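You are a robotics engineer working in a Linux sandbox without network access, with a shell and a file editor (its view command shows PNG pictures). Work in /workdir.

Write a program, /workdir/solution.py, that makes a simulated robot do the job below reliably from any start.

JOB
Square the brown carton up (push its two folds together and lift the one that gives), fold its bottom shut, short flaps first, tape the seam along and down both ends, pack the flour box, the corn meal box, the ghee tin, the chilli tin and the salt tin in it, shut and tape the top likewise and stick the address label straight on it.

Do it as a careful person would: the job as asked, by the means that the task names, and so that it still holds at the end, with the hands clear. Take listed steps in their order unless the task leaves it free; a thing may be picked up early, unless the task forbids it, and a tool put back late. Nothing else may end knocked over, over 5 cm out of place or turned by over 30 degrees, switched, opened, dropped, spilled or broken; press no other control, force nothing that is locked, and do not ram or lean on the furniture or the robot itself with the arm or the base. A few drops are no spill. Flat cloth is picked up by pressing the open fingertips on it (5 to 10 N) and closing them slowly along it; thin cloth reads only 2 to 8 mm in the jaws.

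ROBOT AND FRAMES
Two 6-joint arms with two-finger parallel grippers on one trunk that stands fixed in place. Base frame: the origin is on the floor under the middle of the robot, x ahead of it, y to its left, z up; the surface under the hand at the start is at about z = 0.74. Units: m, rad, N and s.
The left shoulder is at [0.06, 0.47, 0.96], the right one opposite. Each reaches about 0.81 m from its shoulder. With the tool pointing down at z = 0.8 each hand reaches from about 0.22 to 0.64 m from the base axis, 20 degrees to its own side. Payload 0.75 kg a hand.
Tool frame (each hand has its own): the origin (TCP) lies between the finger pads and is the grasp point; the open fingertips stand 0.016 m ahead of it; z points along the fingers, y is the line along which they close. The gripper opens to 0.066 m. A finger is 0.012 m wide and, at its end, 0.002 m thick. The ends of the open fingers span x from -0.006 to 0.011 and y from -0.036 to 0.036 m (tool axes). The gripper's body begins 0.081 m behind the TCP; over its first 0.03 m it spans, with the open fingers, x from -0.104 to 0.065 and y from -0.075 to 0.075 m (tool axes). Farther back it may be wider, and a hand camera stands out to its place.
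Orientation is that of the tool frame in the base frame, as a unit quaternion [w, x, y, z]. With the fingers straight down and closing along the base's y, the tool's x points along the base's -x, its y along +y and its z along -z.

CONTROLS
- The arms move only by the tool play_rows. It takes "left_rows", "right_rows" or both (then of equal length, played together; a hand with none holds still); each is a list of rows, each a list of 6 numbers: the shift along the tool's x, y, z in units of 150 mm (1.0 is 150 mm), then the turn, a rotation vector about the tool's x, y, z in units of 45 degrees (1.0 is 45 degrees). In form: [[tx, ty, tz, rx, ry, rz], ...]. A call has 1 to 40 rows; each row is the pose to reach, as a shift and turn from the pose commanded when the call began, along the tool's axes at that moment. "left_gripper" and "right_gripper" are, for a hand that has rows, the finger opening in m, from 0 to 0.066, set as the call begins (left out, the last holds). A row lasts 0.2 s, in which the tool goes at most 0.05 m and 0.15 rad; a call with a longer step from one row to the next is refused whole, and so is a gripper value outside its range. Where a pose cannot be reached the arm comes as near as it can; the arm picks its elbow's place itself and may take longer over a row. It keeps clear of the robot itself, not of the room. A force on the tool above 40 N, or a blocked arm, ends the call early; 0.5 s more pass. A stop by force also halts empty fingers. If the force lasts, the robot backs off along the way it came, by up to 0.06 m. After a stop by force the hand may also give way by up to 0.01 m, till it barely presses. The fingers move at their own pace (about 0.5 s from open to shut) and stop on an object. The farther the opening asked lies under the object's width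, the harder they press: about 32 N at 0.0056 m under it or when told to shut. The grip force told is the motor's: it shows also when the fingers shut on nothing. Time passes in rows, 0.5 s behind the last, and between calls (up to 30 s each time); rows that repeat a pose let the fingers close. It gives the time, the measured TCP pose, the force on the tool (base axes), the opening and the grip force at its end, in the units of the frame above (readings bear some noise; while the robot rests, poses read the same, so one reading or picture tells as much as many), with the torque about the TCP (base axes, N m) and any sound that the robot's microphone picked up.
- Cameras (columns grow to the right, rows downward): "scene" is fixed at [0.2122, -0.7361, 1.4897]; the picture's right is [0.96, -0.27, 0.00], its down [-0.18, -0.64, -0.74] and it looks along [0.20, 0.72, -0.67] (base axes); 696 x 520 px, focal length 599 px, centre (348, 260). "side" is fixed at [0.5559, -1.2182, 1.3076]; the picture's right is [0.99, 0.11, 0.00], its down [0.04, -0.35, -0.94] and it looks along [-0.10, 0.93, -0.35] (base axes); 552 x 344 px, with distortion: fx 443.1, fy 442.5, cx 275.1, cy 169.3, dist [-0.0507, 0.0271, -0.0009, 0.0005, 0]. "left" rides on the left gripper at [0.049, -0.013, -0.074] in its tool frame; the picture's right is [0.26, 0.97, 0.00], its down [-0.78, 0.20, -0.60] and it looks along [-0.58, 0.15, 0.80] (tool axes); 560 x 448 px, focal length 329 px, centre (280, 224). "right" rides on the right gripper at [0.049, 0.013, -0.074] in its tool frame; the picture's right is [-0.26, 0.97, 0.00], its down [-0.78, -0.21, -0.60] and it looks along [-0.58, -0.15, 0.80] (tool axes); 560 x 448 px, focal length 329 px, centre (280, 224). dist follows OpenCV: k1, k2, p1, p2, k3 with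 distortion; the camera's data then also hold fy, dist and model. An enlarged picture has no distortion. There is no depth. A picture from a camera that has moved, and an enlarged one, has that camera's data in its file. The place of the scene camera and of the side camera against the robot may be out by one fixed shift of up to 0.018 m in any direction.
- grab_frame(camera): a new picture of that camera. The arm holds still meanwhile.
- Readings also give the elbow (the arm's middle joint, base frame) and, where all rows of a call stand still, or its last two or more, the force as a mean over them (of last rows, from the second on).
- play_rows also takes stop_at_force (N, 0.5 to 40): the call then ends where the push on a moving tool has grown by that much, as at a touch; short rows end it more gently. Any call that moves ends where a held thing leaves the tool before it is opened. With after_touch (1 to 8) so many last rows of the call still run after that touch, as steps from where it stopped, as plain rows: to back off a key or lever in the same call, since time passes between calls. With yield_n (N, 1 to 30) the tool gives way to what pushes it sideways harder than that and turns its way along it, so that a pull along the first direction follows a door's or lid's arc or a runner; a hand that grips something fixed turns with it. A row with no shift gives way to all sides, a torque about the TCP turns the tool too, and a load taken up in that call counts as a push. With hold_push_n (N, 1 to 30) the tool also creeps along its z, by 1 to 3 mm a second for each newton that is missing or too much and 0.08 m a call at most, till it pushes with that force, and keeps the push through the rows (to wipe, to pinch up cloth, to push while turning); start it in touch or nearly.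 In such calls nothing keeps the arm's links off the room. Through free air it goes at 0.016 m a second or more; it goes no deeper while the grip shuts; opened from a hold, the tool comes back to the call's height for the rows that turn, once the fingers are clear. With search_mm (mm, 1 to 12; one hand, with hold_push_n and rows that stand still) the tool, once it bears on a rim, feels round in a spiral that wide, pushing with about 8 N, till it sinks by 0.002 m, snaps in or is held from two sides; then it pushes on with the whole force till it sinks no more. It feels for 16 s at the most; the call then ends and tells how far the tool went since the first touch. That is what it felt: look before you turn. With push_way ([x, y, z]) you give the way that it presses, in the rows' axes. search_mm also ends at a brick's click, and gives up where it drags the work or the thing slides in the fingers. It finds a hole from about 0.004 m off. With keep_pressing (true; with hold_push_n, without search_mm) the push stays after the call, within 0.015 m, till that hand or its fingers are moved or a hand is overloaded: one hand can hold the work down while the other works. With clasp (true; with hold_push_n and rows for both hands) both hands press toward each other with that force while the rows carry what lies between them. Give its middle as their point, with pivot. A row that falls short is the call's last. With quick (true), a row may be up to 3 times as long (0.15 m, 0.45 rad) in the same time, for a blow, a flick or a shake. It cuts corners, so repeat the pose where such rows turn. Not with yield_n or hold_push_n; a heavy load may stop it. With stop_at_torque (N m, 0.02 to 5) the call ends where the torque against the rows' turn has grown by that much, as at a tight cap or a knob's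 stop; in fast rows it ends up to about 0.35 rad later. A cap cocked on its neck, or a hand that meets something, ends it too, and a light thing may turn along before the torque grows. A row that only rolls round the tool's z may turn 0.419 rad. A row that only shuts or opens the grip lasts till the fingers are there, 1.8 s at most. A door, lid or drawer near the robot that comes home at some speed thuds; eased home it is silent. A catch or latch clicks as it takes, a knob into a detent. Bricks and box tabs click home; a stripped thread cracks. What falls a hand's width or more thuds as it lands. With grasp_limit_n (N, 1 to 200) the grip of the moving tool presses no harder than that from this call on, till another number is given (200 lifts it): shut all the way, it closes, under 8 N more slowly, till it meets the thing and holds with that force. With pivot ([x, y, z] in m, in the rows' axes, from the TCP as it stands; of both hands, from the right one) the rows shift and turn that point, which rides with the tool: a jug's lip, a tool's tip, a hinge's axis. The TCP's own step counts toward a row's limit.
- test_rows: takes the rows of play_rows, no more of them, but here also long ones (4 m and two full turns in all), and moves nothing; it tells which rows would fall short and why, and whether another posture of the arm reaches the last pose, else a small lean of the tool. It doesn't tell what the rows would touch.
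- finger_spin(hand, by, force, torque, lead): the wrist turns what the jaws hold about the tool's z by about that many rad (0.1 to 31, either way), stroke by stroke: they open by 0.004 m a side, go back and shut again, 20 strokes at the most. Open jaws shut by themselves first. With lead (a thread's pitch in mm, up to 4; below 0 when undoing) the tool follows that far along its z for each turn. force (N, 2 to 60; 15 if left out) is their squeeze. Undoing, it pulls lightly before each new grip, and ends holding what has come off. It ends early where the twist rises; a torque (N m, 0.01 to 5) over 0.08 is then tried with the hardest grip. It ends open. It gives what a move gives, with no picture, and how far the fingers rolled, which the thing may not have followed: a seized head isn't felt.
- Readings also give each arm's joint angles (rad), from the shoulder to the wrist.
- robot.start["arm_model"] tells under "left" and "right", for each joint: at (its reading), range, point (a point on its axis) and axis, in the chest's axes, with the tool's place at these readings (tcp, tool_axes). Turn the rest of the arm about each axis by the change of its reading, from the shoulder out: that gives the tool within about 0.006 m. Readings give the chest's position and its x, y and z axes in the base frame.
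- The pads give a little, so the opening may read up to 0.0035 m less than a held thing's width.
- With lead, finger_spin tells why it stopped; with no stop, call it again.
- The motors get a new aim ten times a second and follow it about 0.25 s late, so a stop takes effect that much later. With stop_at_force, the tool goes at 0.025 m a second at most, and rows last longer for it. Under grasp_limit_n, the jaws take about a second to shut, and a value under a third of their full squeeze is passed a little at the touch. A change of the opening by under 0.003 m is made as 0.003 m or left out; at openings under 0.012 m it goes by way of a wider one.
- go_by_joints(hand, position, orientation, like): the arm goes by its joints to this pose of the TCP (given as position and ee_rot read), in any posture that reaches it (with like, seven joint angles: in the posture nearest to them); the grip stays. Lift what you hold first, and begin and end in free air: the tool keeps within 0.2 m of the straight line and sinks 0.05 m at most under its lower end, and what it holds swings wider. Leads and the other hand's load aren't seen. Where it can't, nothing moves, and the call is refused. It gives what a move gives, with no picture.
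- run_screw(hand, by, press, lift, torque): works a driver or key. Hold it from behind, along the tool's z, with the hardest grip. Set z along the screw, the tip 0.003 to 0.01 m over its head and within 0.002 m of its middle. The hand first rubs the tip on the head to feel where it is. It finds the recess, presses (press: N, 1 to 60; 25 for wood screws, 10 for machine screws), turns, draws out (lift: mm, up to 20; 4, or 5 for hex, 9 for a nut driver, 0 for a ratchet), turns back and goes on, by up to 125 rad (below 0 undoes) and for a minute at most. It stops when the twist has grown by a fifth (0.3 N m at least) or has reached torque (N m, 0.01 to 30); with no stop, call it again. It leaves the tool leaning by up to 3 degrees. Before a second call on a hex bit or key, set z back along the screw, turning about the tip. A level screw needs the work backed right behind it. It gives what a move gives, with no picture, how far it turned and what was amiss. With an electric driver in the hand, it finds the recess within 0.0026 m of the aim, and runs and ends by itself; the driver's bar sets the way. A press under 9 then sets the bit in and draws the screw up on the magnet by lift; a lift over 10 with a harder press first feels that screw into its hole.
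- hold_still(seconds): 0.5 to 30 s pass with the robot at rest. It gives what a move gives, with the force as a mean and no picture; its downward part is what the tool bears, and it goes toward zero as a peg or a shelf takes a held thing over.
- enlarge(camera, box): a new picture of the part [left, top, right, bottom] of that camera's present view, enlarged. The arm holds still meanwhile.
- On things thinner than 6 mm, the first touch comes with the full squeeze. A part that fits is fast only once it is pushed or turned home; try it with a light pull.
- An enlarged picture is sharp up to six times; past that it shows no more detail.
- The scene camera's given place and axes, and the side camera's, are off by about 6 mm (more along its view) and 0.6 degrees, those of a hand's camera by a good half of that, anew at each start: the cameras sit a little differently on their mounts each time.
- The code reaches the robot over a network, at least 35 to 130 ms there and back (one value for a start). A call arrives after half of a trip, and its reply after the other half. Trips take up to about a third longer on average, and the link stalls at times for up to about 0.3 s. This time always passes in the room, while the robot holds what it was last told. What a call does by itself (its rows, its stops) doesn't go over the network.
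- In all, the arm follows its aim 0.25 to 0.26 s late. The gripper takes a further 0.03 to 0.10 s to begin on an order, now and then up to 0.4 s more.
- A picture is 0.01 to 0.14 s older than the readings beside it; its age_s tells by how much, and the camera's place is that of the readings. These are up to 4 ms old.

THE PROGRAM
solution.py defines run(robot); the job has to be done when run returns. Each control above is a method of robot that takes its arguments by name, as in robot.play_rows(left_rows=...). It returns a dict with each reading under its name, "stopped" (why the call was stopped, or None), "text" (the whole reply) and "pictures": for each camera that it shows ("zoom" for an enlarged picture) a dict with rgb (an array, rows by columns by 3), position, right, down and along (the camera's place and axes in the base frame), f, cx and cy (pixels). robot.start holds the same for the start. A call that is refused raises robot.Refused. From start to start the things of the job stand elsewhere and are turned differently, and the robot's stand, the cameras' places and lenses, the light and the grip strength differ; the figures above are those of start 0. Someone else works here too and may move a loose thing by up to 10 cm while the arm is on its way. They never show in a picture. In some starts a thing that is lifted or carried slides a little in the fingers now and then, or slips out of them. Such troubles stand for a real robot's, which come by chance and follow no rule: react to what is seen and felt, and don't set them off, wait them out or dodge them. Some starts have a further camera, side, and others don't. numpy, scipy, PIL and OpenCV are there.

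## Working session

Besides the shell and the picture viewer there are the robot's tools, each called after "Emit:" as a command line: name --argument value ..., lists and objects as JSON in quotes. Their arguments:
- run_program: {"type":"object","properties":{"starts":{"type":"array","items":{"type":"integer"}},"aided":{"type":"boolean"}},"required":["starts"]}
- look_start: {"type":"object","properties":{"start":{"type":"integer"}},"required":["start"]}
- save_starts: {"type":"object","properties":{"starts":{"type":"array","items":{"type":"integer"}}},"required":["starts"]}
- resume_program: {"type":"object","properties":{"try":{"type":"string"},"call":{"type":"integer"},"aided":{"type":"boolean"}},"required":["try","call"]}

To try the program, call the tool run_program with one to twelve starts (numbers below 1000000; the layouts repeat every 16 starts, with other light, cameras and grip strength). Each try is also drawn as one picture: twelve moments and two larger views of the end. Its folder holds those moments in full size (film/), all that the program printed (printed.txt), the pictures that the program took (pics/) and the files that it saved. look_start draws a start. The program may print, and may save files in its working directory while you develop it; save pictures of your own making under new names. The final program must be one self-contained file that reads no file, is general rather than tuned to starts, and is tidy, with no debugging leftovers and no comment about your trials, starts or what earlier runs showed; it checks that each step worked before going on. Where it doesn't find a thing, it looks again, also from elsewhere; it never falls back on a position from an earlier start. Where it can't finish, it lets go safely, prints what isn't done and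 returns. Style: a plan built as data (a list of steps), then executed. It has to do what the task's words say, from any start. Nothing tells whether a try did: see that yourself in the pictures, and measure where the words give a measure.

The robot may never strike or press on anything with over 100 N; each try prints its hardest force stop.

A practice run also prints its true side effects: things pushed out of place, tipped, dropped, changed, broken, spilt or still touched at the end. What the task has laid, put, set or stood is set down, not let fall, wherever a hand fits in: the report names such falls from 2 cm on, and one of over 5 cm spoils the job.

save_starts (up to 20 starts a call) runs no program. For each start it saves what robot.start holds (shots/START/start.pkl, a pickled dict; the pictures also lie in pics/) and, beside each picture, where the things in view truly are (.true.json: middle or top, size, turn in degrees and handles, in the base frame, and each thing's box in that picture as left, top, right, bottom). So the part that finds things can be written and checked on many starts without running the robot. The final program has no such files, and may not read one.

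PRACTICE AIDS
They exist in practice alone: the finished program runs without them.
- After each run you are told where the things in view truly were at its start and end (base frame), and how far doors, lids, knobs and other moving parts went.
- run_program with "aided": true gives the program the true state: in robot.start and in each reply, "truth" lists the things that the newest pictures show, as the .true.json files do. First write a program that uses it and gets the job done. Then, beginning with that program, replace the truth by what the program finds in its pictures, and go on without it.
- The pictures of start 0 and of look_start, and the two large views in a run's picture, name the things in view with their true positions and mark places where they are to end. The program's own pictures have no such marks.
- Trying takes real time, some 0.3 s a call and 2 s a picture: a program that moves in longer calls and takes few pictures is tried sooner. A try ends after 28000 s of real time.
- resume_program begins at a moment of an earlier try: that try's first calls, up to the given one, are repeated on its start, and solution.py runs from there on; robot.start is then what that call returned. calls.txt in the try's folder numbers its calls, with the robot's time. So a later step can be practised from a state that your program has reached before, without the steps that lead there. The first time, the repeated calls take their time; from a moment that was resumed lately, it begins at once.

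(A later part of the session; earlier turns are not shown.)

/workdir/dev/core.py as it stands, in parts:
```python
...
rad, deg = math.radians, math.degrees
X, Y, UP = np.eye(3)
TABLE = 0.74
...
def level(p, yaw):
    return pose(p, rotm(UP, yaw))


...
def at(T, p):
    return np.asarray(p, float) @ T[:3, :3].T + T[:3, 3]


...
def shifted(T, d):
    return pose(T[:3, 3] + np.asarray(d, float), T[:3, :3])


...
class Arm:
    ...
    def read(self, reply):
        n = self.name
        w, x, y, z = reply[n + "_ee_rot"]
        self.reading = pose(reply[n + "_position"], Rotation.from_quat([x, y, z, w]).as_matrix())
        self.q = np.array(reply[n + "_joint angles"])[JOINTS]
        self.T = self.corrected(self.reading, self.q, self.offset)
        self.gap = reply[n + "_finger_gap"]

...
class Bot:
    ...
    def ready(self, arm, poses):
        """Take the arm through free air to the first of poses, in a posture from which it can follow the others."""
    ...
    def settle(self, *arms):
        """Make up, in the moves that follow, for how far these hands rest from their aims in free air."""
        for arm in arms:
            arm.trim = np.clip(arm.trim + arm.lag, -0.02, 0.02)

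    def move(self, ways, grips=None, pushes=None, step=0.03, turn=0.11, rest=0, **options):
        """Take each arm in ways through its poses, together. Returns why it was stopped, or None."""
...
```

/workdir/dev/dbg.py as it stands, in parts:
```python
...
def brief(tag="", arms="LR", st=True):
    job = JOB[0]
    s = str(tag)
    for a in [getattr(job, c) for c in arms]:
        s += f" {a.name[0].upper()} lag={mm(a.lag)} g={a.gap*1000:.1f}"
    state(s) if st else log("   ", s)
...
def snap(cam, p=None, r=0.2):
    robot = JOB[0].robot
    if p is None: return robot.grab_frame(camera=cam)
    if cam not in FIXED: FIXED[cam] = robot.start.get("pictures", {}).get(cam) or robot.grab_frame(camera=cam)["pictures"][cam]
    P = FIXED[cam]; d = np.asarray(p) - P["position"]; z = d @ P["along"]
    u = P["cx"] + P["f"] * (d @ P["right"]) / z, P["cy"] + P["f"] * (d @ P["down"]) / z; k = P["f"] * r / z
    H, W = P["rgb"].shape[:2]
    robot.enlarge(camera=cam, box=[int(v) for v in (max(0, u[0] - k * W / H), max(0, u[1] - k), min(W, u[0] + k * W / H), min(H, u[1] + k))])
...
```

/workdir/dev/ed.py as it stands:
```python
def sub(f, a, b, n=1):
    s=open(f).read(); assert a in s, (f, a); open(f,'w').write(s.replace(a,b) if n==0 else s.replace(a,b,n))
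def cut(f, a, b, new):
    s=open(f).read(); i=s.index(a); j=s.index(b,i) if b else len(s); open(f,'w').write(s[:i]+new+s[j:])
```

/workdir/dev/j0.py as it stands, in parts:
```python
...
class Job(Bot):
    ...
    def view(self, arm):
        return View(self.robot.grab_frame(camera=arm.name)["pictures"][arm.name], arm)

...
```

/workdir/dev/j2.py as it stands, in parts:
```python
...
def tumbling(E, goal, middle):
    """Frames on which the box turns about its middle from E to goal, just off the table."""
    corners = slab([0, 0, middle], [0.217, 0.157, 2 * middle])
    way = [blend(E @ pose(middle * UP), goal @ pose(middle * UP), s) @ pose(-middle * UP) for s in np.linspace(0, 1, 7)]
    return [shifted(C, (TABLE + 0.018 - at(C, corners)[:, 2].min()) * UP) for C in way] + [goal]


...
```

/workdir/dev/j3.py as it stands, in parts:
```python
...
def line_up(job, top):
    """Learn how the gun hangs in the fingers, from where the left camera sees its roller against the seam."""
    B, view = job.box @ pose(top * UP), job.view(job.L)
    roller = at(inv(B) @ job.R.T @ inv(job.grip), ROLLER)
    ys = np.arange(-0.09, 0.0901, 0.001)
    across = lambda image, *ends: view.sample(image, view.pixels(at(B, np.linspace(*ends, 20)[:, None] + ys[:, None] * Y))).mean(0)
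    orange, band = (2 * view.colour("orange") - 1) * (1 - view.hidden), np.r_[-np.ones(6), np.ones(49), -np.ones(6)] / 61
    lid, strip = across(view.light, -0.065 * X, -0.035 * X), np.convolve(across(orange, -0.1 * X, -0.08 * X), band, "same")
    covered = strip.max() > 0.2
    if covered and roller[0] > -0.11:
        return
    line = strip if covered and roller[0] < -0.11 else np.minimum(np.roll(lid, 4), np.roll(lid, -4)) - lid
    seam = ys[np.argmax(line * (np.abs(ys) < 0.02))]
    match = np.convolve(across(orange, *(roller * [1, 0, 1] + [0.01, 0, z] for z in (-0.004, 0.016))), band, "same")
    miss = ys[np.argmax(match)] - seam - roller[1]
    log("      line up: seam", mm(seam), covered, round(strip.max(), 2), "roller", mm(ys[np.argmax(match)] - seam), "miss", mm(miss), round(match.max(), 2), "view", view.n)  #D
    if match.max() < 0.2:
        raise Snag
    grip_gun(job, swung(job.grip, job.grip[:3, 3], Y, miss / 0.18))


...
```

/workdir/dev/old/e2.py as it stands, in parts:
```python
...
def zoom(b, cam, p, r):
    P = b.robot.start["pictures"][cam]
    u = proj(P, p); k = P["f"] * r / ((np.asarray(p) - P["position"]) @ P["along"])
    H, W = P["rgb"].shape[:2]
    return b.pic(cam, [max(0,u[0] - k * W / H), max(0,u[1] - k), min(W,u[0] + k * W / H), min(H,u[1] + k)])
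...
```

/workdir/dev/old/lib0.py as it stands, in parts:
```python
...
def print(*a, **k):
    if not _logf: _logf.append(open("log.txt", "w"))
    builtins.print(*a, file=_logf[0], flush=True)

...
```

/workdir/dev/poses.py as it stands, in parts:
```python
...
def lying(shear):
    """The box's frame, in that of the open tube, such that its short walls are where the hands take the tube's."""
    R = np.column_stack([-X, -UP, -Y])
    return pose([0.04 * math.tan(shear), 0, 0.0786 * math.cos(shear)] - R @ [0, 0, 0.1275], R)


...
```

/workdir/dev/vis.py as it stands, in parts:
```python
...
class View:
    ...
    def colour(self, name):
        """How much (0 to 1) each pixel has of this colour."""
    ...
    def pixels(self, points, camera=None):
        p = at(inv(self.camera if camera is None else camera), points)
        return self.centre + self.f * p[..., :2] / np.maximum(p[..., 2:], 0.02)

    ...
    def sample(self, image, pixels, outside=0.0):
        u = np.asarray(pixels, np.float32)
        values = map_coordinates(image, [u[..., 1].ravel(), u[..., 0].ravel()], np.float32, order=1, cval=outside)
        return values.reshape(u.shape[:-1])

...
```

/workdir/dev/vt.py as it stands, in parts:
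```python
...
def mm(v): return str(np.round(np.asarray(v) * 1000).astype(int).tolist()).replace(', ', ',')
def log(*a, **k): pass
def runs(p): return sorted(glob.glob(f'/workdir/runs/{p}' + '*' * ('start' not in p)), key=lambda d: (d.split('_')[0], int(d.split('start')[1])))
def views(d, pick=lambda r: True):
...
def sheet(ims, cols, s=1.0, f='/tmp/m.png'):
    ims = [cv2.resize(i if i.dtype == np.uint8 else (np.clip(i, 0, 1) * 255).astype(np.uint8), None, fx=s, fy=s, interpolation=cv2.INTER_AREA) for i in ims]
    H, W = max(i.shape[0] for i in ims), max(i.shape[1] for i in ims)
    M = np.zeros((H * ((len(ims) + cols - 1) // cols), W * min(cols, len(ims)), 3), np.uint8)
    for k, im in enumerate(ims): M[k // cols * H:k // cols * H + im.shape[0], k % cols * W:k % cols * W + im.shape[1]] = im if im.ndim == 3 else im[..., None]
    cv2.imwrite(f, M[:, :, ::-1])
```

View /tmp/m.png

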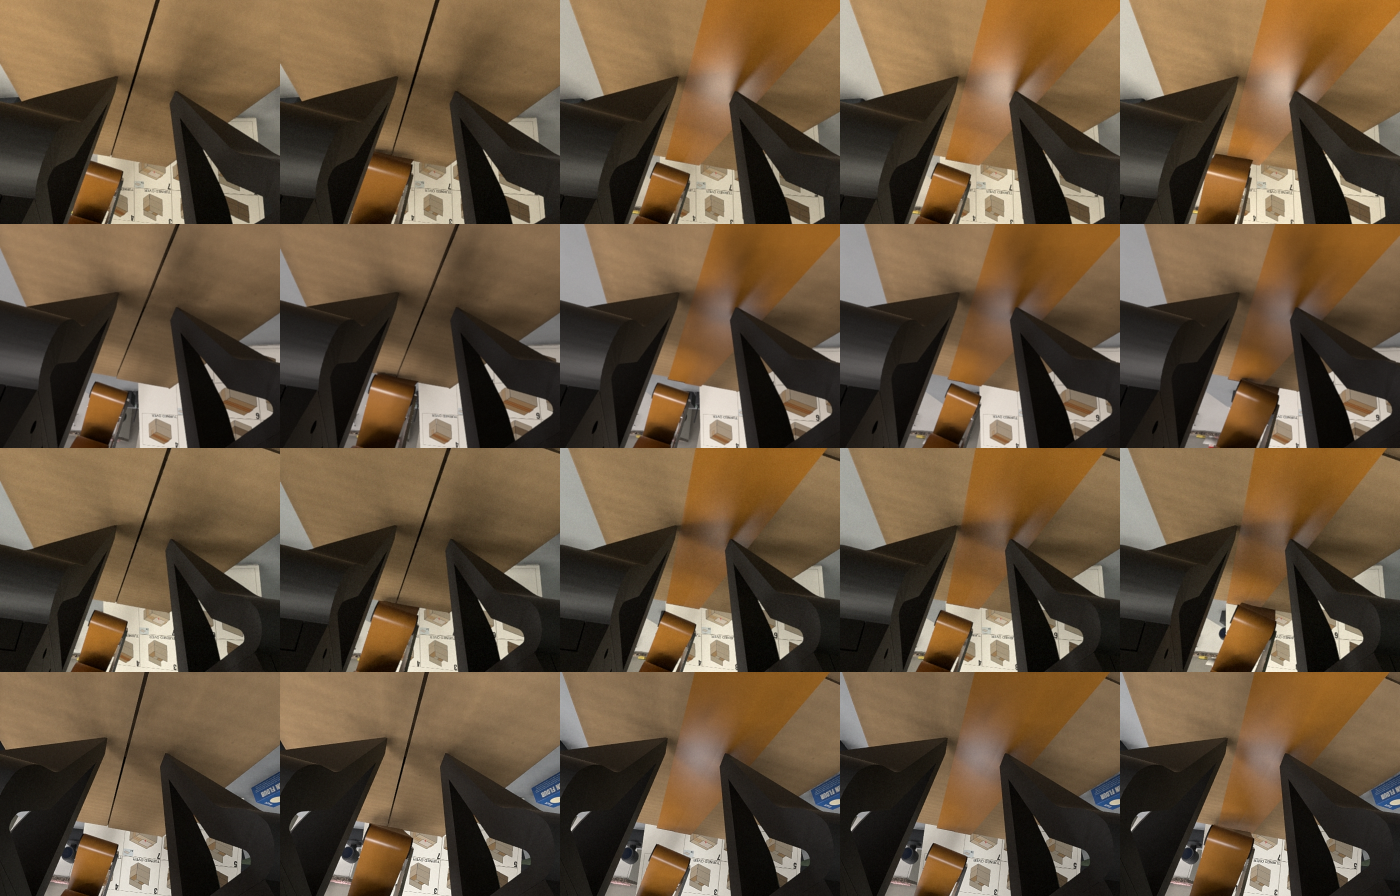

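```bash
cd /workdir/dev && cat > /tmp/lu.py <<'E'
exec(open('/workdir/dev/vt.py').read())
import re
for d in runs('109'):
    L=open(d+'/log.txt').read().splitlines(); out=[]
    for i,l in enumerate(L):
        if 'line up' in l:
            n=int(l.split()[-1]); w=[x for x in L[:i] if 'watch' in x][-1]; x,y,yaw=[float(v) for v in re.findall(r'-?[\d.]+',w)[:3]]
            step=int([x for x in L[:i] if x.startswith('==')][-1].split()[1]); top=0.105 if step>10 else 0.1788
            B=level([x/1000,y/1000,TABLE+top],rad(yaw)); view=views(d,lambda r:r['n']==n)[0]
            ys = np.arange(-0.09, 0.0901, 0.001)
            across = lambda image, *ends: view.sample(image, view.pixels(at(B, np.linspace(*ends, 20)[:, None] + ys[:, None] * Y))).mean(0)
            lid=across(view.light, -0.065 * X, -0.035 * X); line=(1-lid/np.maximum(np.minimum(np.roll(lid, 4), np.roll(lid, -4)),0.05))*(np.abs(ys)<0.02)
            warm=across(view.warm*(1-view.hidden), -0.1*X, -0.075*X); m=np.convolve(warm,np.r_[-np.ones(5)/10,np.ones(5)/10,np.zeros(39),np.ones(5)/10,-np.ones(5)/10],'same')*(np.abs(ys)<0.02)
            out.append(f"{mm(ys[line.argmax()])}/{line.max():.2f}"+(f"(T{mm(ys[m.argmax()])}/{m.max():.2f})" if line.max()<0.3 else ''))
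    print(d[-2:],' '.join(out))
E
python3 /tmp/lu.py
```

```text
17 3/0.40 3/0.41 1/0.40 1/0.39 2/0.38 0/0.41 0/0.41 1/0.41 1/0.40 1/0.41
18 4/0.53 4/0.50 4/0.46 -6/0.03(T-7/0.33) -7/0.02(T-7/0.33) -7/0.01(T16/0.16) -6/0.02(T-5/0.40) -5/0.02(T-5/0.40) -18/0.01(T18/0.17)
19 0/0.54 2/0.60 2/0.58 2/0.62 -1/0.58 -1/0.61 -1/0.58
21 3/0.55 3/0.54 3/0.57 -2/0.01(T-12/0.36) -5/0.01(T-12/0.36) 0/0.01(T-12/0.31) 4/0.01(T-8/0.38) 4/0.01(T-8/0.37)
22 0/0.56 0/0.57 0/0.55 -3/0.45 -3/0.45 -3/0.44
23 
24 -7/0.51 -8/0.53 -8/0.59 -7/0.56 -7/0.54 -7/0.57
25 -3/0.50 -3/0.52 -3/0.55 -7/0.01(T-10/0.44) -16/0.01(T-10/0.44) -8/0.02(T-10/0.23) -1/0.01(T-17/0.42) 4/0.01(T-17/0.41)
26 4/0.67 4/0.67 4/0.66 1/0.63 1/0.64 1/0.65
27 -3/0.35 -3/0.36 -3/0.38 -17/0.01(T-11/0.43) -20/0.00(T-11/0.46) -90/-0.00(T-12/0.35) -10/0.01(T-13/0.46) -11/0.01(T-13/0.46) -90/-0.00(T-14/0.34)
28 
30 -2/0.57 -2/0.55 -2/0.56 -3/0.57 -3/0.56 -3/0.56
```

```bash
cd /workdir/dev && cat > /tmp/e.py <<'E'
exec(open('ed.py').read())
cut('j3.py','    orange, band = (2 * view','    miss = ys','''    lid = np.log(across(view.light, -0.065 * X, -0.035 * X) + 0.05)
    line = (np.minimum(np.roll(lid, 4), np.roll(lid, -4)) - lid) * (np.abs(ys) < 0.02)
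    seam = ys[np.argmax(line)] * (line.max() > 0.15)
    band = across((2 * view.colour("orange") - 1) * (1 - view.hidden), *(roller * [1, 0, 1] + [0.01, 0, z] for z in (-0.004, 0.016)))
    match = np.convolve(band, np.r_[-np.ones(6), np.ones(49), -np.ones(6)] / 61, "same")
''')
sub('j3.py','mm(seam), covered, round(strip.max(), 2), "roller"','mm(seam), round(line.max(), 2), "roller"')
sub('j3.py','    if match.max() < 0.2:\n        raise Snag','    if match.max() < 0.1:\n        raise Snag')
E
python3 /tmp/e.py; ./b; ./dr | cut -c1-200; ./sec 109_start23 2 150; ./sec 109_start23 3 150;  ./sec 109_start23 4 170
```

```text
start 0: 537 calls, 1196 s 4 == 16 park (call 535, 1188 s, 
start 1: 501 calls, 1126 s 0 == 16 park (call 499, 1118 s, 
start 2: 518 calls, 1166 s 2 == 16 park (call 516, 1158 s, 
start 3: 504 calls, 1140 s 0 == 16 park (call 502, 1132 s, 
start 4: 522 calls, 1175 s 2 == 16 park (call 520, 1168 s, 
start 5: 524 calls, 1172 s 2 == 16 park (call 522, 1164 s, 
start 6: 535 calls, 1210 s 4 == 16 park (call 533, 1203 s, 
start 7: 510 calls, 1154 s 2 == 16 park (call 508, 1146 s, 
start 8: 506 calls, 1153 s 0 == 16 park (call 504, 1146 s,     WALL? elbow pack/transfer/pick 12 [442,633,772]    WALL? elbow pack/transfer 9 [442,633,782]
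start 9: 522 calls, 1178 s 2 == 16 park (call 520, 1170 s, 
start 10: 528 calls, 1182 s 4 == 16 park (call 526, 1174 s, 
start 11: 504 calls, 1145 s 0 == 16 park (call 502, 1137 s, 
start 12: 533 calls, 1204 s 4 == 16 park (call 531, 1196 s, 
start 13: 535 calls, 1215 s 4 == 16 park (call 533, 1207 s, 
start 14: 521 calls, 1190 s 2 == 16 park (call 519, 1182 s, 
start 15: 523 calls, 1171 s 2 == 16 park (call 521, 1164 s, 
== 2 make room (call 57, 112 s, view 24)
 site [364,20] 155 [61,37,149,80,54,18,28]
 site [359,20] 90 [56,76,40,155,99,42]
 site [384,40] 145 [12,16,80,20,14,54]
 site [384,40] 150 [88,13,169,100,42,52,111]
 site [379,30] 160 [13,100,91,36,114]
== 3 square the carton up (call 57, 112 s, view 24)
 to2 span=352 slack=5 L lag=[0,1,-1] g=40.0 R lag=[1,-5,2] g=17.5 Bb=0 Bt=0 C[420,133,744] y-109 t1 L=2 Lb=0 Lt=0 Rt=-0
 to10 span=350 slack=5 L lag=[1,4,-1] g=40.0 R lag=[3,-2,7] g=19.1 Bb=0 Bt=0 C[418,130,744] y-109 t1 L=8 Lb=0 Lt=0 Rt=0
 to35 span=339 slack=2 L lag=[-2,3,-1] g=40.0 R lag=[1,-1,2] g=16.8 Bb=0 Bt=0 C[418,123,743] y-109 t1 L=34 Lb=0 Lt=0 Rt=0
 to45 span=329 slack=1 L lag=[-2,3,-3] g=40.0 R lag=[2,1,2] g=16.8 Bb=0 Bt=0 C[413,107,745] y-109 t2 L=45 Lb=0 Lt=0 Rt=0
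 to92 span=246 slack=5 L lag=[2,3,0] g=40.0 R lag=[2,-3,-1] g=15.9 Bb=0 Bt=0 C[371,-4,747] y-109 t3 L=95 Lb=0 Lt=0 Rt=0
 press L lag=[3,3,0] g=40.0 R lag=[3,-2,0] g=15.6 Bb=0 Bt=0 C[370,-5,747] y-109 t3 L=98 Lb=0 Lt=0 Rt=0
 over L lag=[1,-2,-1] g=40.0 R lag=[-1,1,-5] g=16.3 Bb=0 Bt=0 C[373,-4,742] y-109 t0 Fb=0 Ft=0 L=135 Rt=0
 back L lag=[0,-2,-4] g=40.0 R lag=[2,2,1] g=15.9 Bb=0 Bt=0 C[366,-18,742] y-109 t0 Fb=0 Ft=0 L=98 Rt=0
 free L lag=[0,-2,-5] g=40.0 R lag=[1,3,2] g=16.1 Bb=0 Bt=0 C[366,-18,742] y-109 t0 L=91 Lb=0 Lt=0 Rt=0
 measure [369,-17] [-109.4 -0.1] 0.83 247 views 24
 tube Bb=0 Bt=0 C[366,-18,742] y-109 t0 L=91 Lb=0 Rb=0 Rt=0
== 4 stand it bottom up (call 77, 167 s, view 26)
 NOTE right hand out of reach, approached as far as the arm can row 1 (row 1: the arm would meet the robot's body; short by 0.003 m and 0.0 rad)
 ANCHOR left [-5,-17,0]
 ANCHOR right [7,22,0]
 clasp L lag=[-2,1,1] g=42.1 R lag=[-2,-2,0] g=42.1 Bb=0 C[366,-18,742] y-109 t0 L=91 Lb=0 Lt=0 Rb=0 Rt=0
 NOTE right hand out of reach, approached as far as the arm can row 1 (row 1: the arm would meet the robot's body; short by 0.01 m and 0.0 rad)
 ANCHOR left [-1,-2,151]
 ANCHOR right [-4,-10,150]
 measure [369,-17] [-109.2 -0.3] 0.83 244 views 26
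 CHECK FAILED stand it bottom up
 NOTE right hand out of reach, approached as far as the arm can row 1 (row 1: the arm would meet the robot's body; short by 0.004 m and 0.0 rad)
 ANCHOR left [-4,-17,1]
 ANCHOR right [8,22,1]
 clasp L lag=[-2,1,0] g=42.1 R lag=[-2,-2,0] g=42.1 Bb=0 C[366,-18,742] y-109 t0 L=91 Lb=0 Lt=0 Rb=0 Rt=0
 NOTE right hand out of reach, approached as far as the arm can row 2 (row 2: the arm would meet the robot's body; short by 0.008 m and 0.0 rad)
 ANCHOR left [-3,0,150]
 ANCHOR right [-4,-8,152]
 measure [368,-18] [-109.4 -0.5] 0.89 263 views 28
 CHECK FAILED stand it bottom up
 clasp L lag=[2,1,1] g=42.1 R lag=[-1,1,-1] g=42.1 Bb=0 C[370,-20,742] y-109 t0 L=89 Lb=0 Lt=0 Rb=0 Rt=0
 over L lag=[10,11,-1] g=42.1 R lag=[-2,-3,-8] g=41.6 Bb=0 Bt=8 C[307,12,786] y-118 t24 L=86 Lb=0 Lt=0 Rt=0
 down L lag=[9,12,-2] g=42.1 R lag=[6,-8,-6] g=42.1 Bt=3 C[300,22,790] y-116 t25 Ft=4 L=57 Lb=0 Lt=-0 Rt=0
 measure [338,6] [93. -6.1 1.3 -0.1 0.1 6.7] 0.07 27 views 30
 measure [343,-6] [ 83. 40. -37.5 65.4 75.6 15.1] 0.18 72 views 30
 measure [343,-13] [ 79.8 41.1 -54.6 70.7 84.5 18.7] 0.2 75 views 30
 measure [344,-14] [ 79.8 79.8 -53.8 70.8 91.1 19.1] 0.17 65 views 30
 measure [347,-4] [ 83.3 88.6 -54.2 70.8 82.9 20.5] 0.18 66 views 32
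 measure [343,-1] [ 86.4 90.6 -71.5 70.8 79.8 22.8] 0.16 59 views 32
 measure [343,0] [ 86.4 90.9 -72.5 70.8 79.7 23.2] 0.16 59 views 32
 measure [343,0] [ 86.3 91.1 -72.6 70.8 79.9 23.5] 0.16 59 views 32
 measure [350,-10] [ 84.8 93.6 -72.5 70.9 79.6 17.2] 0.14 52 views 34
 measure [350,-11] [ 84.3 93.3 -72.4 70.9 78.1 17. ] 0.15 54 views 34
 measure [350,-10] [ 84.2 93.1 -72.3 71. 72.2 16.2] 0.18 67 views 34
 measure [350,-10] [ 84.4 90.5 -72.2 71. 71.7 16.3] 0.17 62 views 34
EXC [('carry_out', 2128), ('stand_up', 1558), ('measure_box', 927), ('measure', 904)] Trouble('the carton could not be measured')
```

```bash
cd /workdir/runs; ls 109_start23 2>/dev/null | head; ls | tail -20; cd ../dev;  ./sec 109_start28 2 150; ./sec 109_start28 3 170;  ./sec 109_start28 4 170 | head -12; ./sec 109_start22 3 170 | head -12;  ./sec 109_start18 3 170 | head -22
```

```text
calls.txt
film
film.png
log.txt
pics
printed.txt
solution.py
states.pkl
views.pkl
106_start5
106_start9
107_start10
108_start0
109_start17
109_start18
109_start19
109_start21
109_start22
109_start23
109_start24
109_start25
109_start26
109_start27
109_start28
109_start30
110_start17
110_start18
110_start19
111_start19
== 2 make room (call 53, 108 s, view 22)
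 site [414,70] -105 [126,35,100,31,67,35]
 site [364,20] 155 [61,37,116,80,72,18,49]
 site [359,20] 90 [56,76,40,173,99,42]
 site [384,40] 145 [12,16,80,39,14,88]
 site [384,40] 150 [89,13,131,100,60,52,141]
 site [379,30] 160 [13,100,110,36,147]
 spot flour box [507,317] off [6,2] 0.5
 track flour box [0,-4] 0.1 2 1.0 121 view 24
 at flour box L lag=[0,0,1] g=66.0
 shut L lag=[0,0,2] g=53.0
 aside flour box [559,470,740] 22
 aside flour box [559,470,740] 22
 down flour box L lag=[0,5,-1] g=52.8 Bb=0 Bt=0 C[478,88,742] y-170 t0 Fb=0 L=2 Lb=0 Rt=-0
 spot salt tin [273,232] off [5,-3] 
 track salt tin [-2,2] 0.0 4 0.77 57 view 26
 at salt tin L lag=[0,1,0] g=66.0
 shut L lag=[0,1,1] g=44.9
 aside salt tin [290,450,740] 17
 aside salt tin [290,450,740] 17
 down salt tin L lag=[0,1,0] g=44.9 Bb=0 Bt=0 C[478,88,742] y-170 t0 Fb=0 Lb=0 Rb=-0
 measure [410,73] [-170.1] 0.99 266 views 27
 flat off by [6,-2] -0.1
== 3 square the carton up (call 95, 181 s, view 29)
 slid L lag=[-2,5,-9] g=0.0 R lag=[-7,1,-5] g=0.0 Bb=0 Bt=0 C[432,146,745] y-108 t2 Fb=-0 Ft=0 L=2 Lb=0 Lt=0
 measure [415,74] [-108.6] 0.86 319 views 29
 flat off by [6,-2] -0.6
 to2 span=355 slack=2 L lag=[-1,-5,-1] g=39.6 R lag=[0,-8,-3] g=17.2 Bb=0 C[435,153,742] y-109 t0 L=2 Lb=0 Lt=0 Rb=0 Rt=-0
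 STOPPED stopped in row 6 (left hand): the arm was blocked (hand on something outside); the commanded pose is now the m 230.2
 to10 span=355 slack=0 L lag=[0,0,0] g=39.8 R lag=[0,0,0] g=16.7 Bb=0 C[435,149,743] y-109 t1 L=6 Lb=0 Lt=0 Rb=0 Rt=-0
 measure [418,77] [-109.2 88.6] 0.87 318 views 31
 tube Bb=0 C[436,149,742] y-109 t0 Fb=0 L=2 Lb=0 Rb=-0 Rt=-0
 CHECK FAILED square the carton up
 to2 span=356 slack=2 L lag=[-1,-4,-1] g=40.7 R lag=[0,-6,-3] g=16.7 Bb=0 C[437,155,742] y-109 t0 L=2 Lb=0 Lt=0 Rb=-0 Rt=-0
 STOPPED stopped in row 6 (left hand): the arm was blocked (hand on something outside); the commanded pose is now the m 268.2
 to10 span=355 slack=0 L lag=[0,0,0] g=40.9 R lag=[0,0,0] g=16.1 Bb=0 C[436,151,742] y-108 t0 L=7 Lb=0 Lt=0 Rb=-0 Rt=-0
 measure [419,78] [-108.8 88.7] 0.88 329 views 33
 tube Bb=0 C[436,151,742] y-108 t0 Fb=0 L=2 Lb=0 Rb=-0 Rt=-0
 CHECK FAILED square the carton up
 to2 span=355 slack=2 L lag=[-4,-3,-1] g=40.9 R lag=[2,-7,-2] g=17.2 Bb=0 C[438,157,742] y-109 t0 L=2 Lb=0 Lt=0 Rb=0 Rt=0
 to10 span=353 slack=2 L lag=[0,2,-1] g=40.9 R lag=[4,-2,7] g=19.8 Bb=0 C[435,152,742] y-109 t0 L=6 Lb=0 Lt=0 Rb=0 Rt=0
 to35 span=346 slack=-4 L lag=[-3,-4,1] g=41.4 R lag=[3,-1,2] g=16.9 Bb=0 C[435,150,744] y-109 t1 L=30 Lb=0 Lt=0 Rb=0 Rt=0
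 to45 span=336 slack=-4 L lag=[-2,-2,1] g=41.1 R lag=[4,1,2] g=16.7 Bb=0 C[429,132,743] y-109 t0 L=43 Lb=0 Lt=0 Rb=0 Rt=0
 to92 span=251 slack=2 L lag=[1,1,1] g=41.1 R lag=[4,-2,-2] g=15.6 Bb=0 C[388,17,747] y-108 t3 L=95 Lb=0 Lt=0 Rb=0 Rt=0
 press L lag=[2,1,1] g=41.1 R lag=[5,-1,-2] g=15.4 Bb=0 C[388,16,747] y-108 t3 L=98 Lb=0 Lt=0 Rb=0 Rt=0
 over L lag=[3,-5,0] g=40.9 R lag=[1,1,-7] g=16.3 Bb=0 Bt=0 C[393,17,742] y-108 t0 Fb=0 Ft=0 Rb=0 Rt=0
 back L lag=[2,-5,-3] g=40.9 R lag=[2,3,-1] g=15.6 Bb=0 Bt=0 C[387,3,742] y-108 t0 Fb=0 Ft=0 Rb=0 Rt=0
 free L lag=[2,-5,-3] g=40.9 R lag=[2,5,2] g=16.1 Bb=0 Bt=0 C[387,3,742] y-108 t0 L=90 Lt=0 Rb=0 Rt=0
 measure [394,1] [-108. -0.5] 0.96 274 views 35
 tube Bb=0 Bt=0 C[387,3,742] y-108 t0 L=90 Lb=0 Rb=0 Rt=0
== 4 stand it bottom up (call 157, 346 s, view 37)
 clasp L lag=[-1,-2,3] g=42.0 R lag=[0,0,-1] g=42.2 Bb=0 C[394,2,742] y-109 t0 L=91 Lb=0 Lt=0 Rb=0 Rt=0
 over L lag=[10,10,-2] g=42.0 R lag=[5,-7,-6] g=41.6 Bb=0 Bt=13 C[351,23,743] y-128 t2 L=87 Lb=0 Lt=0 Rt=0
 down L lag=[8,10,-10] g=43.3 R lag=[3,-9,-11] g=41.1 Bb=1 Bt=27 C[351,23,745] y-128 t3 L=88 Lb=0 Lt=0 Rt=0
 measure [337,24] [91. 8.2 0.6 8.8 -2. 0.1] 0.29 120 views 37
 measure [337,26] [ 88.2 22.5 -69.6 60. 55.1 3. ] 0.24 89 views 37
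 measure [339,25] [ 82. 91. -70.5 56.4 52.9 5.6] 0.24 85 views 37
 measure [346,34] [ 77. 93.9 -69.1 50. 55.9 15.1] 0.23 79 views 37
 measure [342,45] [ 86.8 92.9 -68.3 60. 47.9 16.7] 0.22 82 views 39
 measure [349,37] [ 76.4 92.7 -68.4 51.5 58.4 15.5] 0.22 70 views 39
 measure [349,37] [ 76.4 92.7 -68.4 51.5 58.4 15.5] 0.22 70 views 39
 measure [349,37] [ 76.4 92.7 -68.4 51.5 58.4 15.5] 0.22 70 views 39
== 3 square the carton up (call 115, 195 s, view 41)
 slid L lag=[-4,2,-7] g=0.0 R lag=[-7,0,-6] g=0.0 Bt=0 C[437,165,742] y-105 t0 Fb=-0 L=2 Lb=0 Rb=-0 Rt=-0
 measure [425,92] [-105.9] 0.99 378 views 41
 flat off by [13,-2] 0.1
 to2 span=354 slack=3 L lag=[-3,-2,-3] g=40.0 R lag=[1,-7,1] g=17.2 Bb=0 C[438,170,744] y-105 t1 L=2 Lb=0 Lt=0 Rb=-0 Rt=-0
 STOPPED stopped in row 6 (left hand): the arm was blocked (hand on something outside); the commanded pose is now the m 241.6
 to10 span=354 slack=0 L lag=[0,0,0] g=40.0 R lag=[0,0,0] g=15.8 Bb=0 C[438,168,742] y-106 t0 L=2 Lb=0 Lt=-0 Rb=-0 Rt=0
 measure [430,94] [-106. 87.9] 0.99 367 views 43
 tube Bb=0 C[438,168,742] y-106 t0 Fb=0 L=2 Lb=0 Rb=-0
 CHECK FAILED square the carton up
 to2 span=332 slack=26 L lag=[3,10,-3] g=39.6 R lag=[3,-16,-7] g=15.8 Bb=0 Bt=0 C[433,156,742] y-105 t0 L=2 Lt=0 Rb=-0 Rt=0
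 measure [425,80] [-104.8 88. ] 0.99 382 views 45
== 3 square the carton up (call 54, 110 s, view 22)
 slid L lag=[-5,0,-3] g=0.0 R lag=[-15,4,-8] g=0.0 Bb=0 C[365,203,742] y-93 t0 Fb=0 L=2 Lb=0 Rb=-0 Rt=-0
 measure [348,131] [-95.6] 0.99 372 views 22
 flat off by [-6,2] -0.6
 to2 span=351 slack=6 L lag=[-3,-1,0] g=39.8 R lag=[2,-7,1] g=17.4 C[359,211,744] y-95 t1 L=2 Lb=0 Lt=0 Rb=0 Rt=0
 to10 span=349 slack=7 L lag=[-3,2,0] g=39.7 R lag=[3,-5,3] g=20.2 C[359,208,744] y-96 t1 L=9 Lb=0 Lt=0 Rb=0 Rt=0
 to35 span=345 slack=-3 L lag=[-4,-6,2] g=40.0 R lag=[5,-3,2] g=17.1 Bb=0 C[359,206,747] y-96 t0 L=30 Lb=0 Lt=0 Rb=0 Rt=0
 to2 span=352 slack=5 L lag=[-3,4,0] g=39.4 R lag=[-2,-2,0] g=17.3 C[361,206,744] y-95 t1 L=3 Lb=0 Lt=0 Rb=0 Rt=0
 measure [349,131] [-95.3 86.2] 0.98 335 views 24
 tube Bb=0 C[361,204,742] y-95 t0 Fb=0 L=4 Lb=0 Rb=0
 CHECK FAILED square the carton up
 to2 span=352 slack=5 L lag=[2,2,-1] g=39.7 R lag=[0,-3,0] g=17.1 C[363,207,745] y-96 t2 L=4 Lb=0 Lt=0 Rb=0 Rt=0
 to10 span=350 slack=6 L lag=[1,2,-1] g=39.7 R lag=[-2,-4,0] g=19.0 C[364,206,745] y-95 t2 L=11 Lb=0 Lt=0 Rb=0 Rt=0
 to35 span=340 slack=2 L lag=[0,1,-1] g=39.8 R lag=[2,0,1] g=16.6 Bb=0 C[363,198,745] y-96 t2 L=36 Lb=0 Lt=0 Rb=-0 Rt=0
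 to45 span=331 slack=0 L lag=[1,1,-1] g=39.8 R lag=[1,1,3] g=16.5 Bb=0 C[362,183,746] y-96 t2 L=45 Lb=0 Lt=0 Rb=-0 Rt=0
 to92 span=249 slack=1 L lag=[0,-1,-2] g=39.8 R lag=[2,-2,-2] g=15.7 Bb=0 C[350,69,750] y-97 t4 L=94 Lb=0 Lt=0 Rb=-0 Rt=0
 press L lag=[0,1,-2] g=39.7 R lag=[2,-1,-2] g=15.4 Bb=0 C[350,68,750] y-97 t4 L=96 Lb=0 Lt=0 Rb=-0 Rt=0
 over L lag=[2,-5,-2] g=39.7 R lag=[-1,2,-7] g=16.2 Bb=0 Bt=0 C[351,63,742] y-95 t0 Fb=0 Ft=0 Rb=-0 Rt=0
 back L lag=[2,-5,-4] g=39.7 R lag=[1,3,-1] g=15.5 Bb=0 Bt=0 C[347,49,742] y-95 t0 Fb=0 Rb=-0 Rt=0
 free L lag=[2,-5,-4] g=39.7 R lag=[0,5,1] g=15.8 Bb=0 Bt=0 C[347,49,742] y-95 t0 L=91 Rb=-0 Rt=0
 measure [341,52] [-94.6 -0.9] 0.91 219 views 26
 tube Bb=0 Bt=0 C[347,49,742] y-95 t0 L=91 Lb=0 Rb=-0 Rt=0
```

View /workdir/runs/109_start23/film.png

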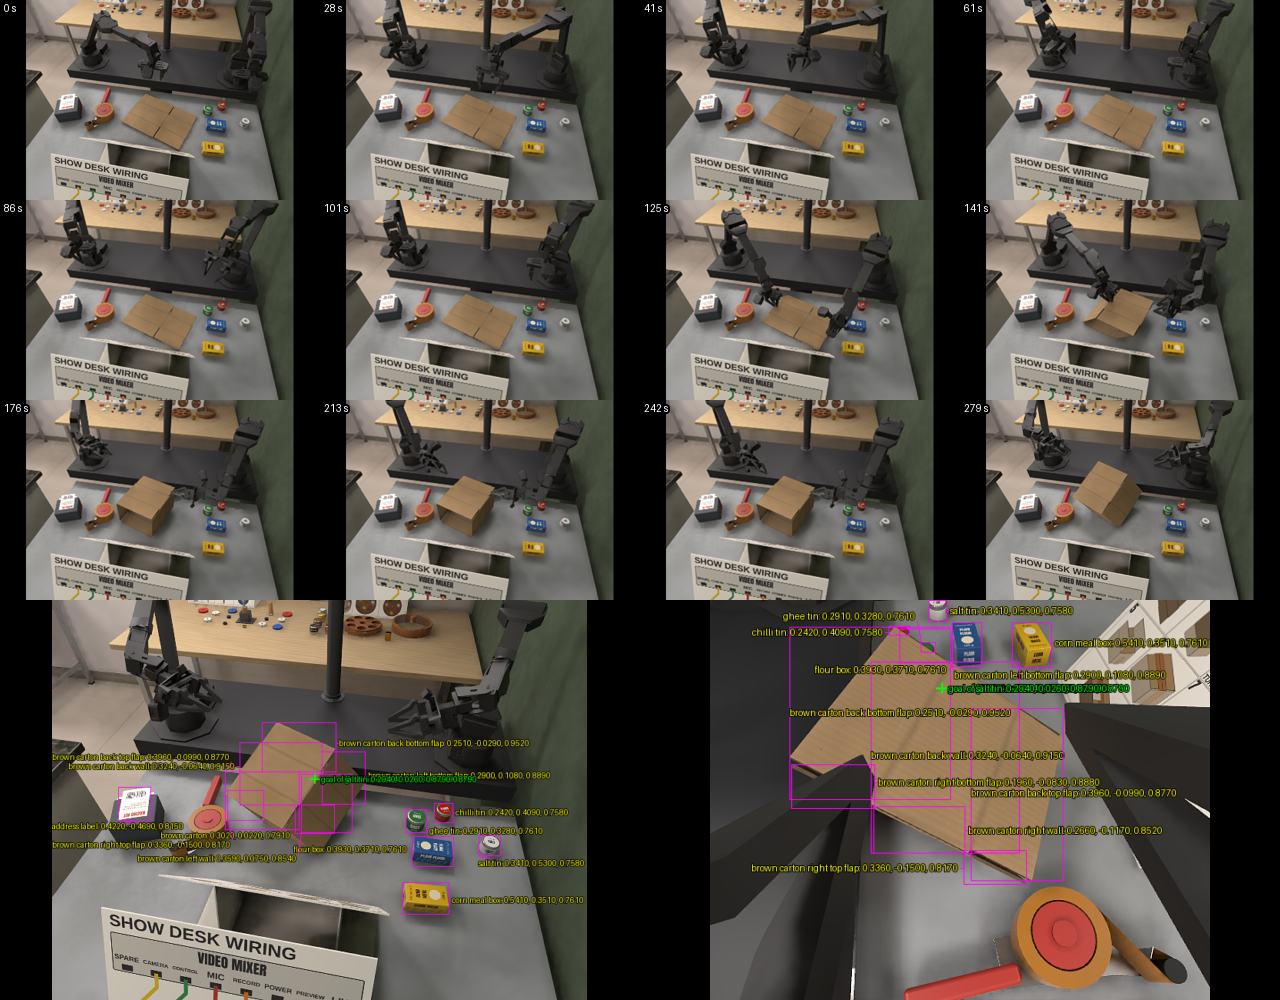

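```bash
cd /workdir/dev && cat > /tmp/x1.py <<'E'
STOP=3; RESUME="109_start28"
def after(job):
    E, goal = job.box @ lying(job.shear), job.sites["shutting"]
    way, hand, gap = [E] + tumbling(E, goal, 0.1275), at_tube, 0.042
    arms = job.arms
    hands = lambda C, away=0: {arm: C @ hand(arm.side, away) for arm in arms}
    squeeze = lambda C: {arm: 6 * (hands(C)[arm] - hands(C, 1)[arm])[:3, 3] for arm in arms}
    for arm in arms:
        beside = hands(way[0], 0.035)[arm]
        job.ready(arm, [shifted(beside, 0.12 * UP), beside] + [hands(C)[arm] for C in way])
    job.move(hands(way[0], 0.03), grips={arm: gap for arm in arms})
    job.settle(*arms)
    job.move(hands(way[0]), pushes=squeeze(way[0]), step=0.01)
    for C in way[:6]:
        job.move(hands(C), pushes=squeeze(C), step=0.015, turn=0.08)
        brief("step"); log("     L", job.L.q.round(2), mm(job.L.tips), "R", job.R.q.round(2), mm(job.R.tips), "want", mm(at(C, [0, 0.075, 0.1275])))
        snap("scene", at(C, [0, 0, 0.1275]), 0.22); job.view(job.L); job.view(job.R)
E
./b "$(cat /tmp/x1.py)"
```

```text
(no output)
```

Emit:
resume_program --try "109_start28" --call 157 --aided true

```text
start 28: the program ran to its end; ended at 376 s after 33 calls; force stops 0; side effects: none; picture: runs/112_start28/film.png
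truly, at the start (base frame, m): brown carton middle [0.478, 0.088, 0.742], turned -170.0 degrees; flour box middle [0.501, 0.315, 0.761], turned -61.0 degrees; brown carton inside top [0.47, 0.132, 0.818], turned -170.0 degrees; corn meal box middle [0.394, 0.485, 0.761], turned 35.0 degrees; ghee tin middle [0.35, 0.37, 0.761], turned 138.0 degrees; chilli tin middle [0.609, 0.354, 0.758], turned -66.0 degrees; salt tin middle [0.268, 0.235, 0.758], turned 142.0 degrees; address label middle [0.428, -0.421, 0.815], turned -100.0 degrees; brown carton back top flap middle [0.346, -0.026, 0.751], turned to 0.0 degrees (shut 90.0, open 0.0); brown carton back wall middle [0.33, 0.061, 0.751], turned to 178.0 degrees (shut 90.0, open 0.0); brown carton front top flap middle [0.494, 0.001, 0.742], turned to 0.0 degrees (shut 90.0, open 0.0); brown carton left top flap middle [0.523, 0.01, 0.748], turned to 0.0 degrees (shut 90.0, open 0.0); brown carton back bottom flap middle [0.314, 0.149, 0.751], turned to 0.0 degrees (shut 90.0, open 0.0); brown carton left wall middle [0.508, 0.093, 0.748], turned to 2.0 degrees (shut 90.0, open 0.0); brown carton front bottom flap middle [0.462, 0.175, 0.742], turned to 0.0 degrees (shut 90.0, open 0.0); brown carton left bottom flap middle [0.492, 0.177, 0.748], turned to 0.0 degrees (shut 90.0, open 0.0)
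truly, at the end (base frame, m): brown carton middle [0.347, 0.024, 0.742], turned -127.0 degrees; flour box middle [0.553, 0.467, 0.761], turned -61.0 degrees; brown carton inside top [0.312, 0.051, 0.818], turned -127.0 degrees; corn meal box middle [0.394, 0.485, 0.761], turned 35.0 degrees; ghee tin middle [0.35, 0.37, 0.761], turned 138.0 degrees; chilli tin middle [0.609, 0.354, 0.758], turned -66.0 degrees; salt tin middle [0.285, 0.449, 0.758], turned 140.0 degrees; address label middle [0.428, -0.421, 0.815], turned -100.0 degrees; brown carton back top flap middle [0.412, -0.038, 0.895], turned to 0.5 degrees (shut 90.0, open 0.0); brown carton left wall middle [0.409, 0.105, 0.819], turned to 86.4 degrees (shut 90.0, open 0.0); brown carton back wall middle [0.342, 0.016, 0.895], turned to 93.6 degrees (shut 90.0, open 0.0); brown carton left bottom flap middle [0.341, 0.156, 0.819], turned to 0.4 degrees (shut 90.0, open 0.0); brown carton right top flap middle [0.347, -0.117, 0.818], turned to 0.0 degrees (shut 90.0, open 0.0); brown carton back bottom flap middle [0.271, 0.07, 0.895], turned to 0.3 degrees (shut 90.0, open 0.0); brown carton left top flap middle [0.477, 0.053, 0.819], turned to 0.0 degrees (shut 90.0, open 0.0); brown carton front top flap middle [0.418, -0.03, 0.743], turned to 1.3 degrees (shut 90.0, open 0.0)
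truly, parts that move: brown carton back top flap turns from 90 (shut) to 0 (open) degrees: 0 at the start, 0 to 0.5 on the way, 0.5 at the end; brown carton back wall turns from 90 (shut) to 0 (open) degrees: 178 at the start, 45 to 178 on the way, 93.6 at the end; brown carton front top flap turns from 90 (shut) to 0 (open) degrees: 0 at the start, 0 to 1.3 on the way, 1.3 at the end; brown carton left top flap turns from 90 (shut) to 0 (open) degrees: 0 at the start, 0 to 0 on the way, 0 at the end; brown carton back bottom flap turns from 90 (shut) to 0 (open) degrees: 0 at the start, 0 to 0.3 on the way, 0.3 at the end; brown carton left wall turns from 90 (shut) to 0 (open) degrees: 2 at the start, 2 to 135 on the way, 86.4 at the end; brown carton front bottom flap turns from 90 (shut) to 0 (open) degrees: 0 at the start, -0.1 to 0.1 on the way, 0.1 at the end; brown carton left bottom flap turns from 90 (shut) to 0 (open) degrees: 0 at the start, 0 to 0.6 on the way, 0.4 at the end
```

```bash
cd /workdir/dev && ./lg 112 170 | tail -14; ls /workdir/runs/112_start28/pics | grep png | tr '\n' ' '; cat > /tmp/v.py <<'E'
exec(open('/workdir/dev/vt.py').read())
d=runs('112')[0]
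z=[cv2.imread(f)[:,:,::-1] for f in sorted(glob.glob(d+'/pics/*zoom.png'))][:4]
vs=views(d)
ims=[cv2.resize(i,(560,448)) for i in z]+[v.rgb for v in vs if v.arm.name=='left'][:4]+[v.rgb for v in vs if v.arm.name=='right'][:4]
sheet(ims,4,0.6)
E
python3 /tmp/v.py
```

```text
== 4 stand it bottom up (call 157, 346 s, view 0)
    step L[-3,-2,0] g=42.0 R[-1,0,-2] g=42.2 C[394,2,742] y-109 t0 L=90
     L [ 0.37  0.72  1.84 -1.49 -1.27 -0.26] [414,112,859] R [ 0.79  0.53  2.41 -0.31 -1.2  -0.78] [345,-96,860] want [394,2,744]
    step L[0,-2,3] g=42.0 R[1,1,6] g=41.8 C[390,2,754] y-109 t1 L=92
     L [ 0.38  0.68  1.85 -1.51 -1.27 -0.21] [411,112,874] R [ 0.79  0.46  2.43 -0.32 -1.13 -0.76] [343,-97,871] want [394,2,762]
    step L[-1,-1,3] g=42.0 R[-1,1,5] g=41.8 C[367,8,790] y-106 t15 L=92
     L [ 0.37  0.59  1.86 -1.54 -1.27  0.13] [412,114,906] R [ 0.7   0.28  2.38 -0.6  -0.89 -0.3 ] [354,-98,912] want [369,7,798]
    step L[0,-1,3] g=42.0 R[0,2,4] g=41.8 C[342,12,823] y-103 t30 L=91
     L [ 0.36  0.53  1.87 -1.56 -1.27  0.46] [410,116,930] R [ 0.62  0.2   2.28 -0.97 -0.8   0.24] [364,-99,941] want [345,12,831]
      heard thud 373.9
    step L[14,12,1] g=42.0 R[7,-6,0] g=42.0 C[347,24,742] y-127 t0 L=86
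     L [ 0.4   0.5   1.87 -1.58 -1.28  0.76] [395,106,943] R [ 0.57  0.22  2.15 -1.26 -0.86  0.73] [369,-90,958] want [324,16,858]
    step L[13,12,-1] g=42.0 R[8,-8,0] g=42.0 C[347,24,742] y-127 t0 L=86
     L [ 0.39  0.5   1.87 -1.58 -1.29  1.01] [395,109,944] R [ 0.52  0.31  2.04 -1.41 -0.98  1.05] [378,-87,955] want [306,18,876]
190_right.png 201_scene.png 202_zoom.png 203_left.png 204_right.png 206_zoom.png 207_left.png 208_right.png 210_zoom.png 211_left.png 212_right.png 214_zoom.png 215_left.png 216_right.png 218_zoom.png 219_left.png 220_right.png 222_zoom.png 223_left.png 224_right.png 
```

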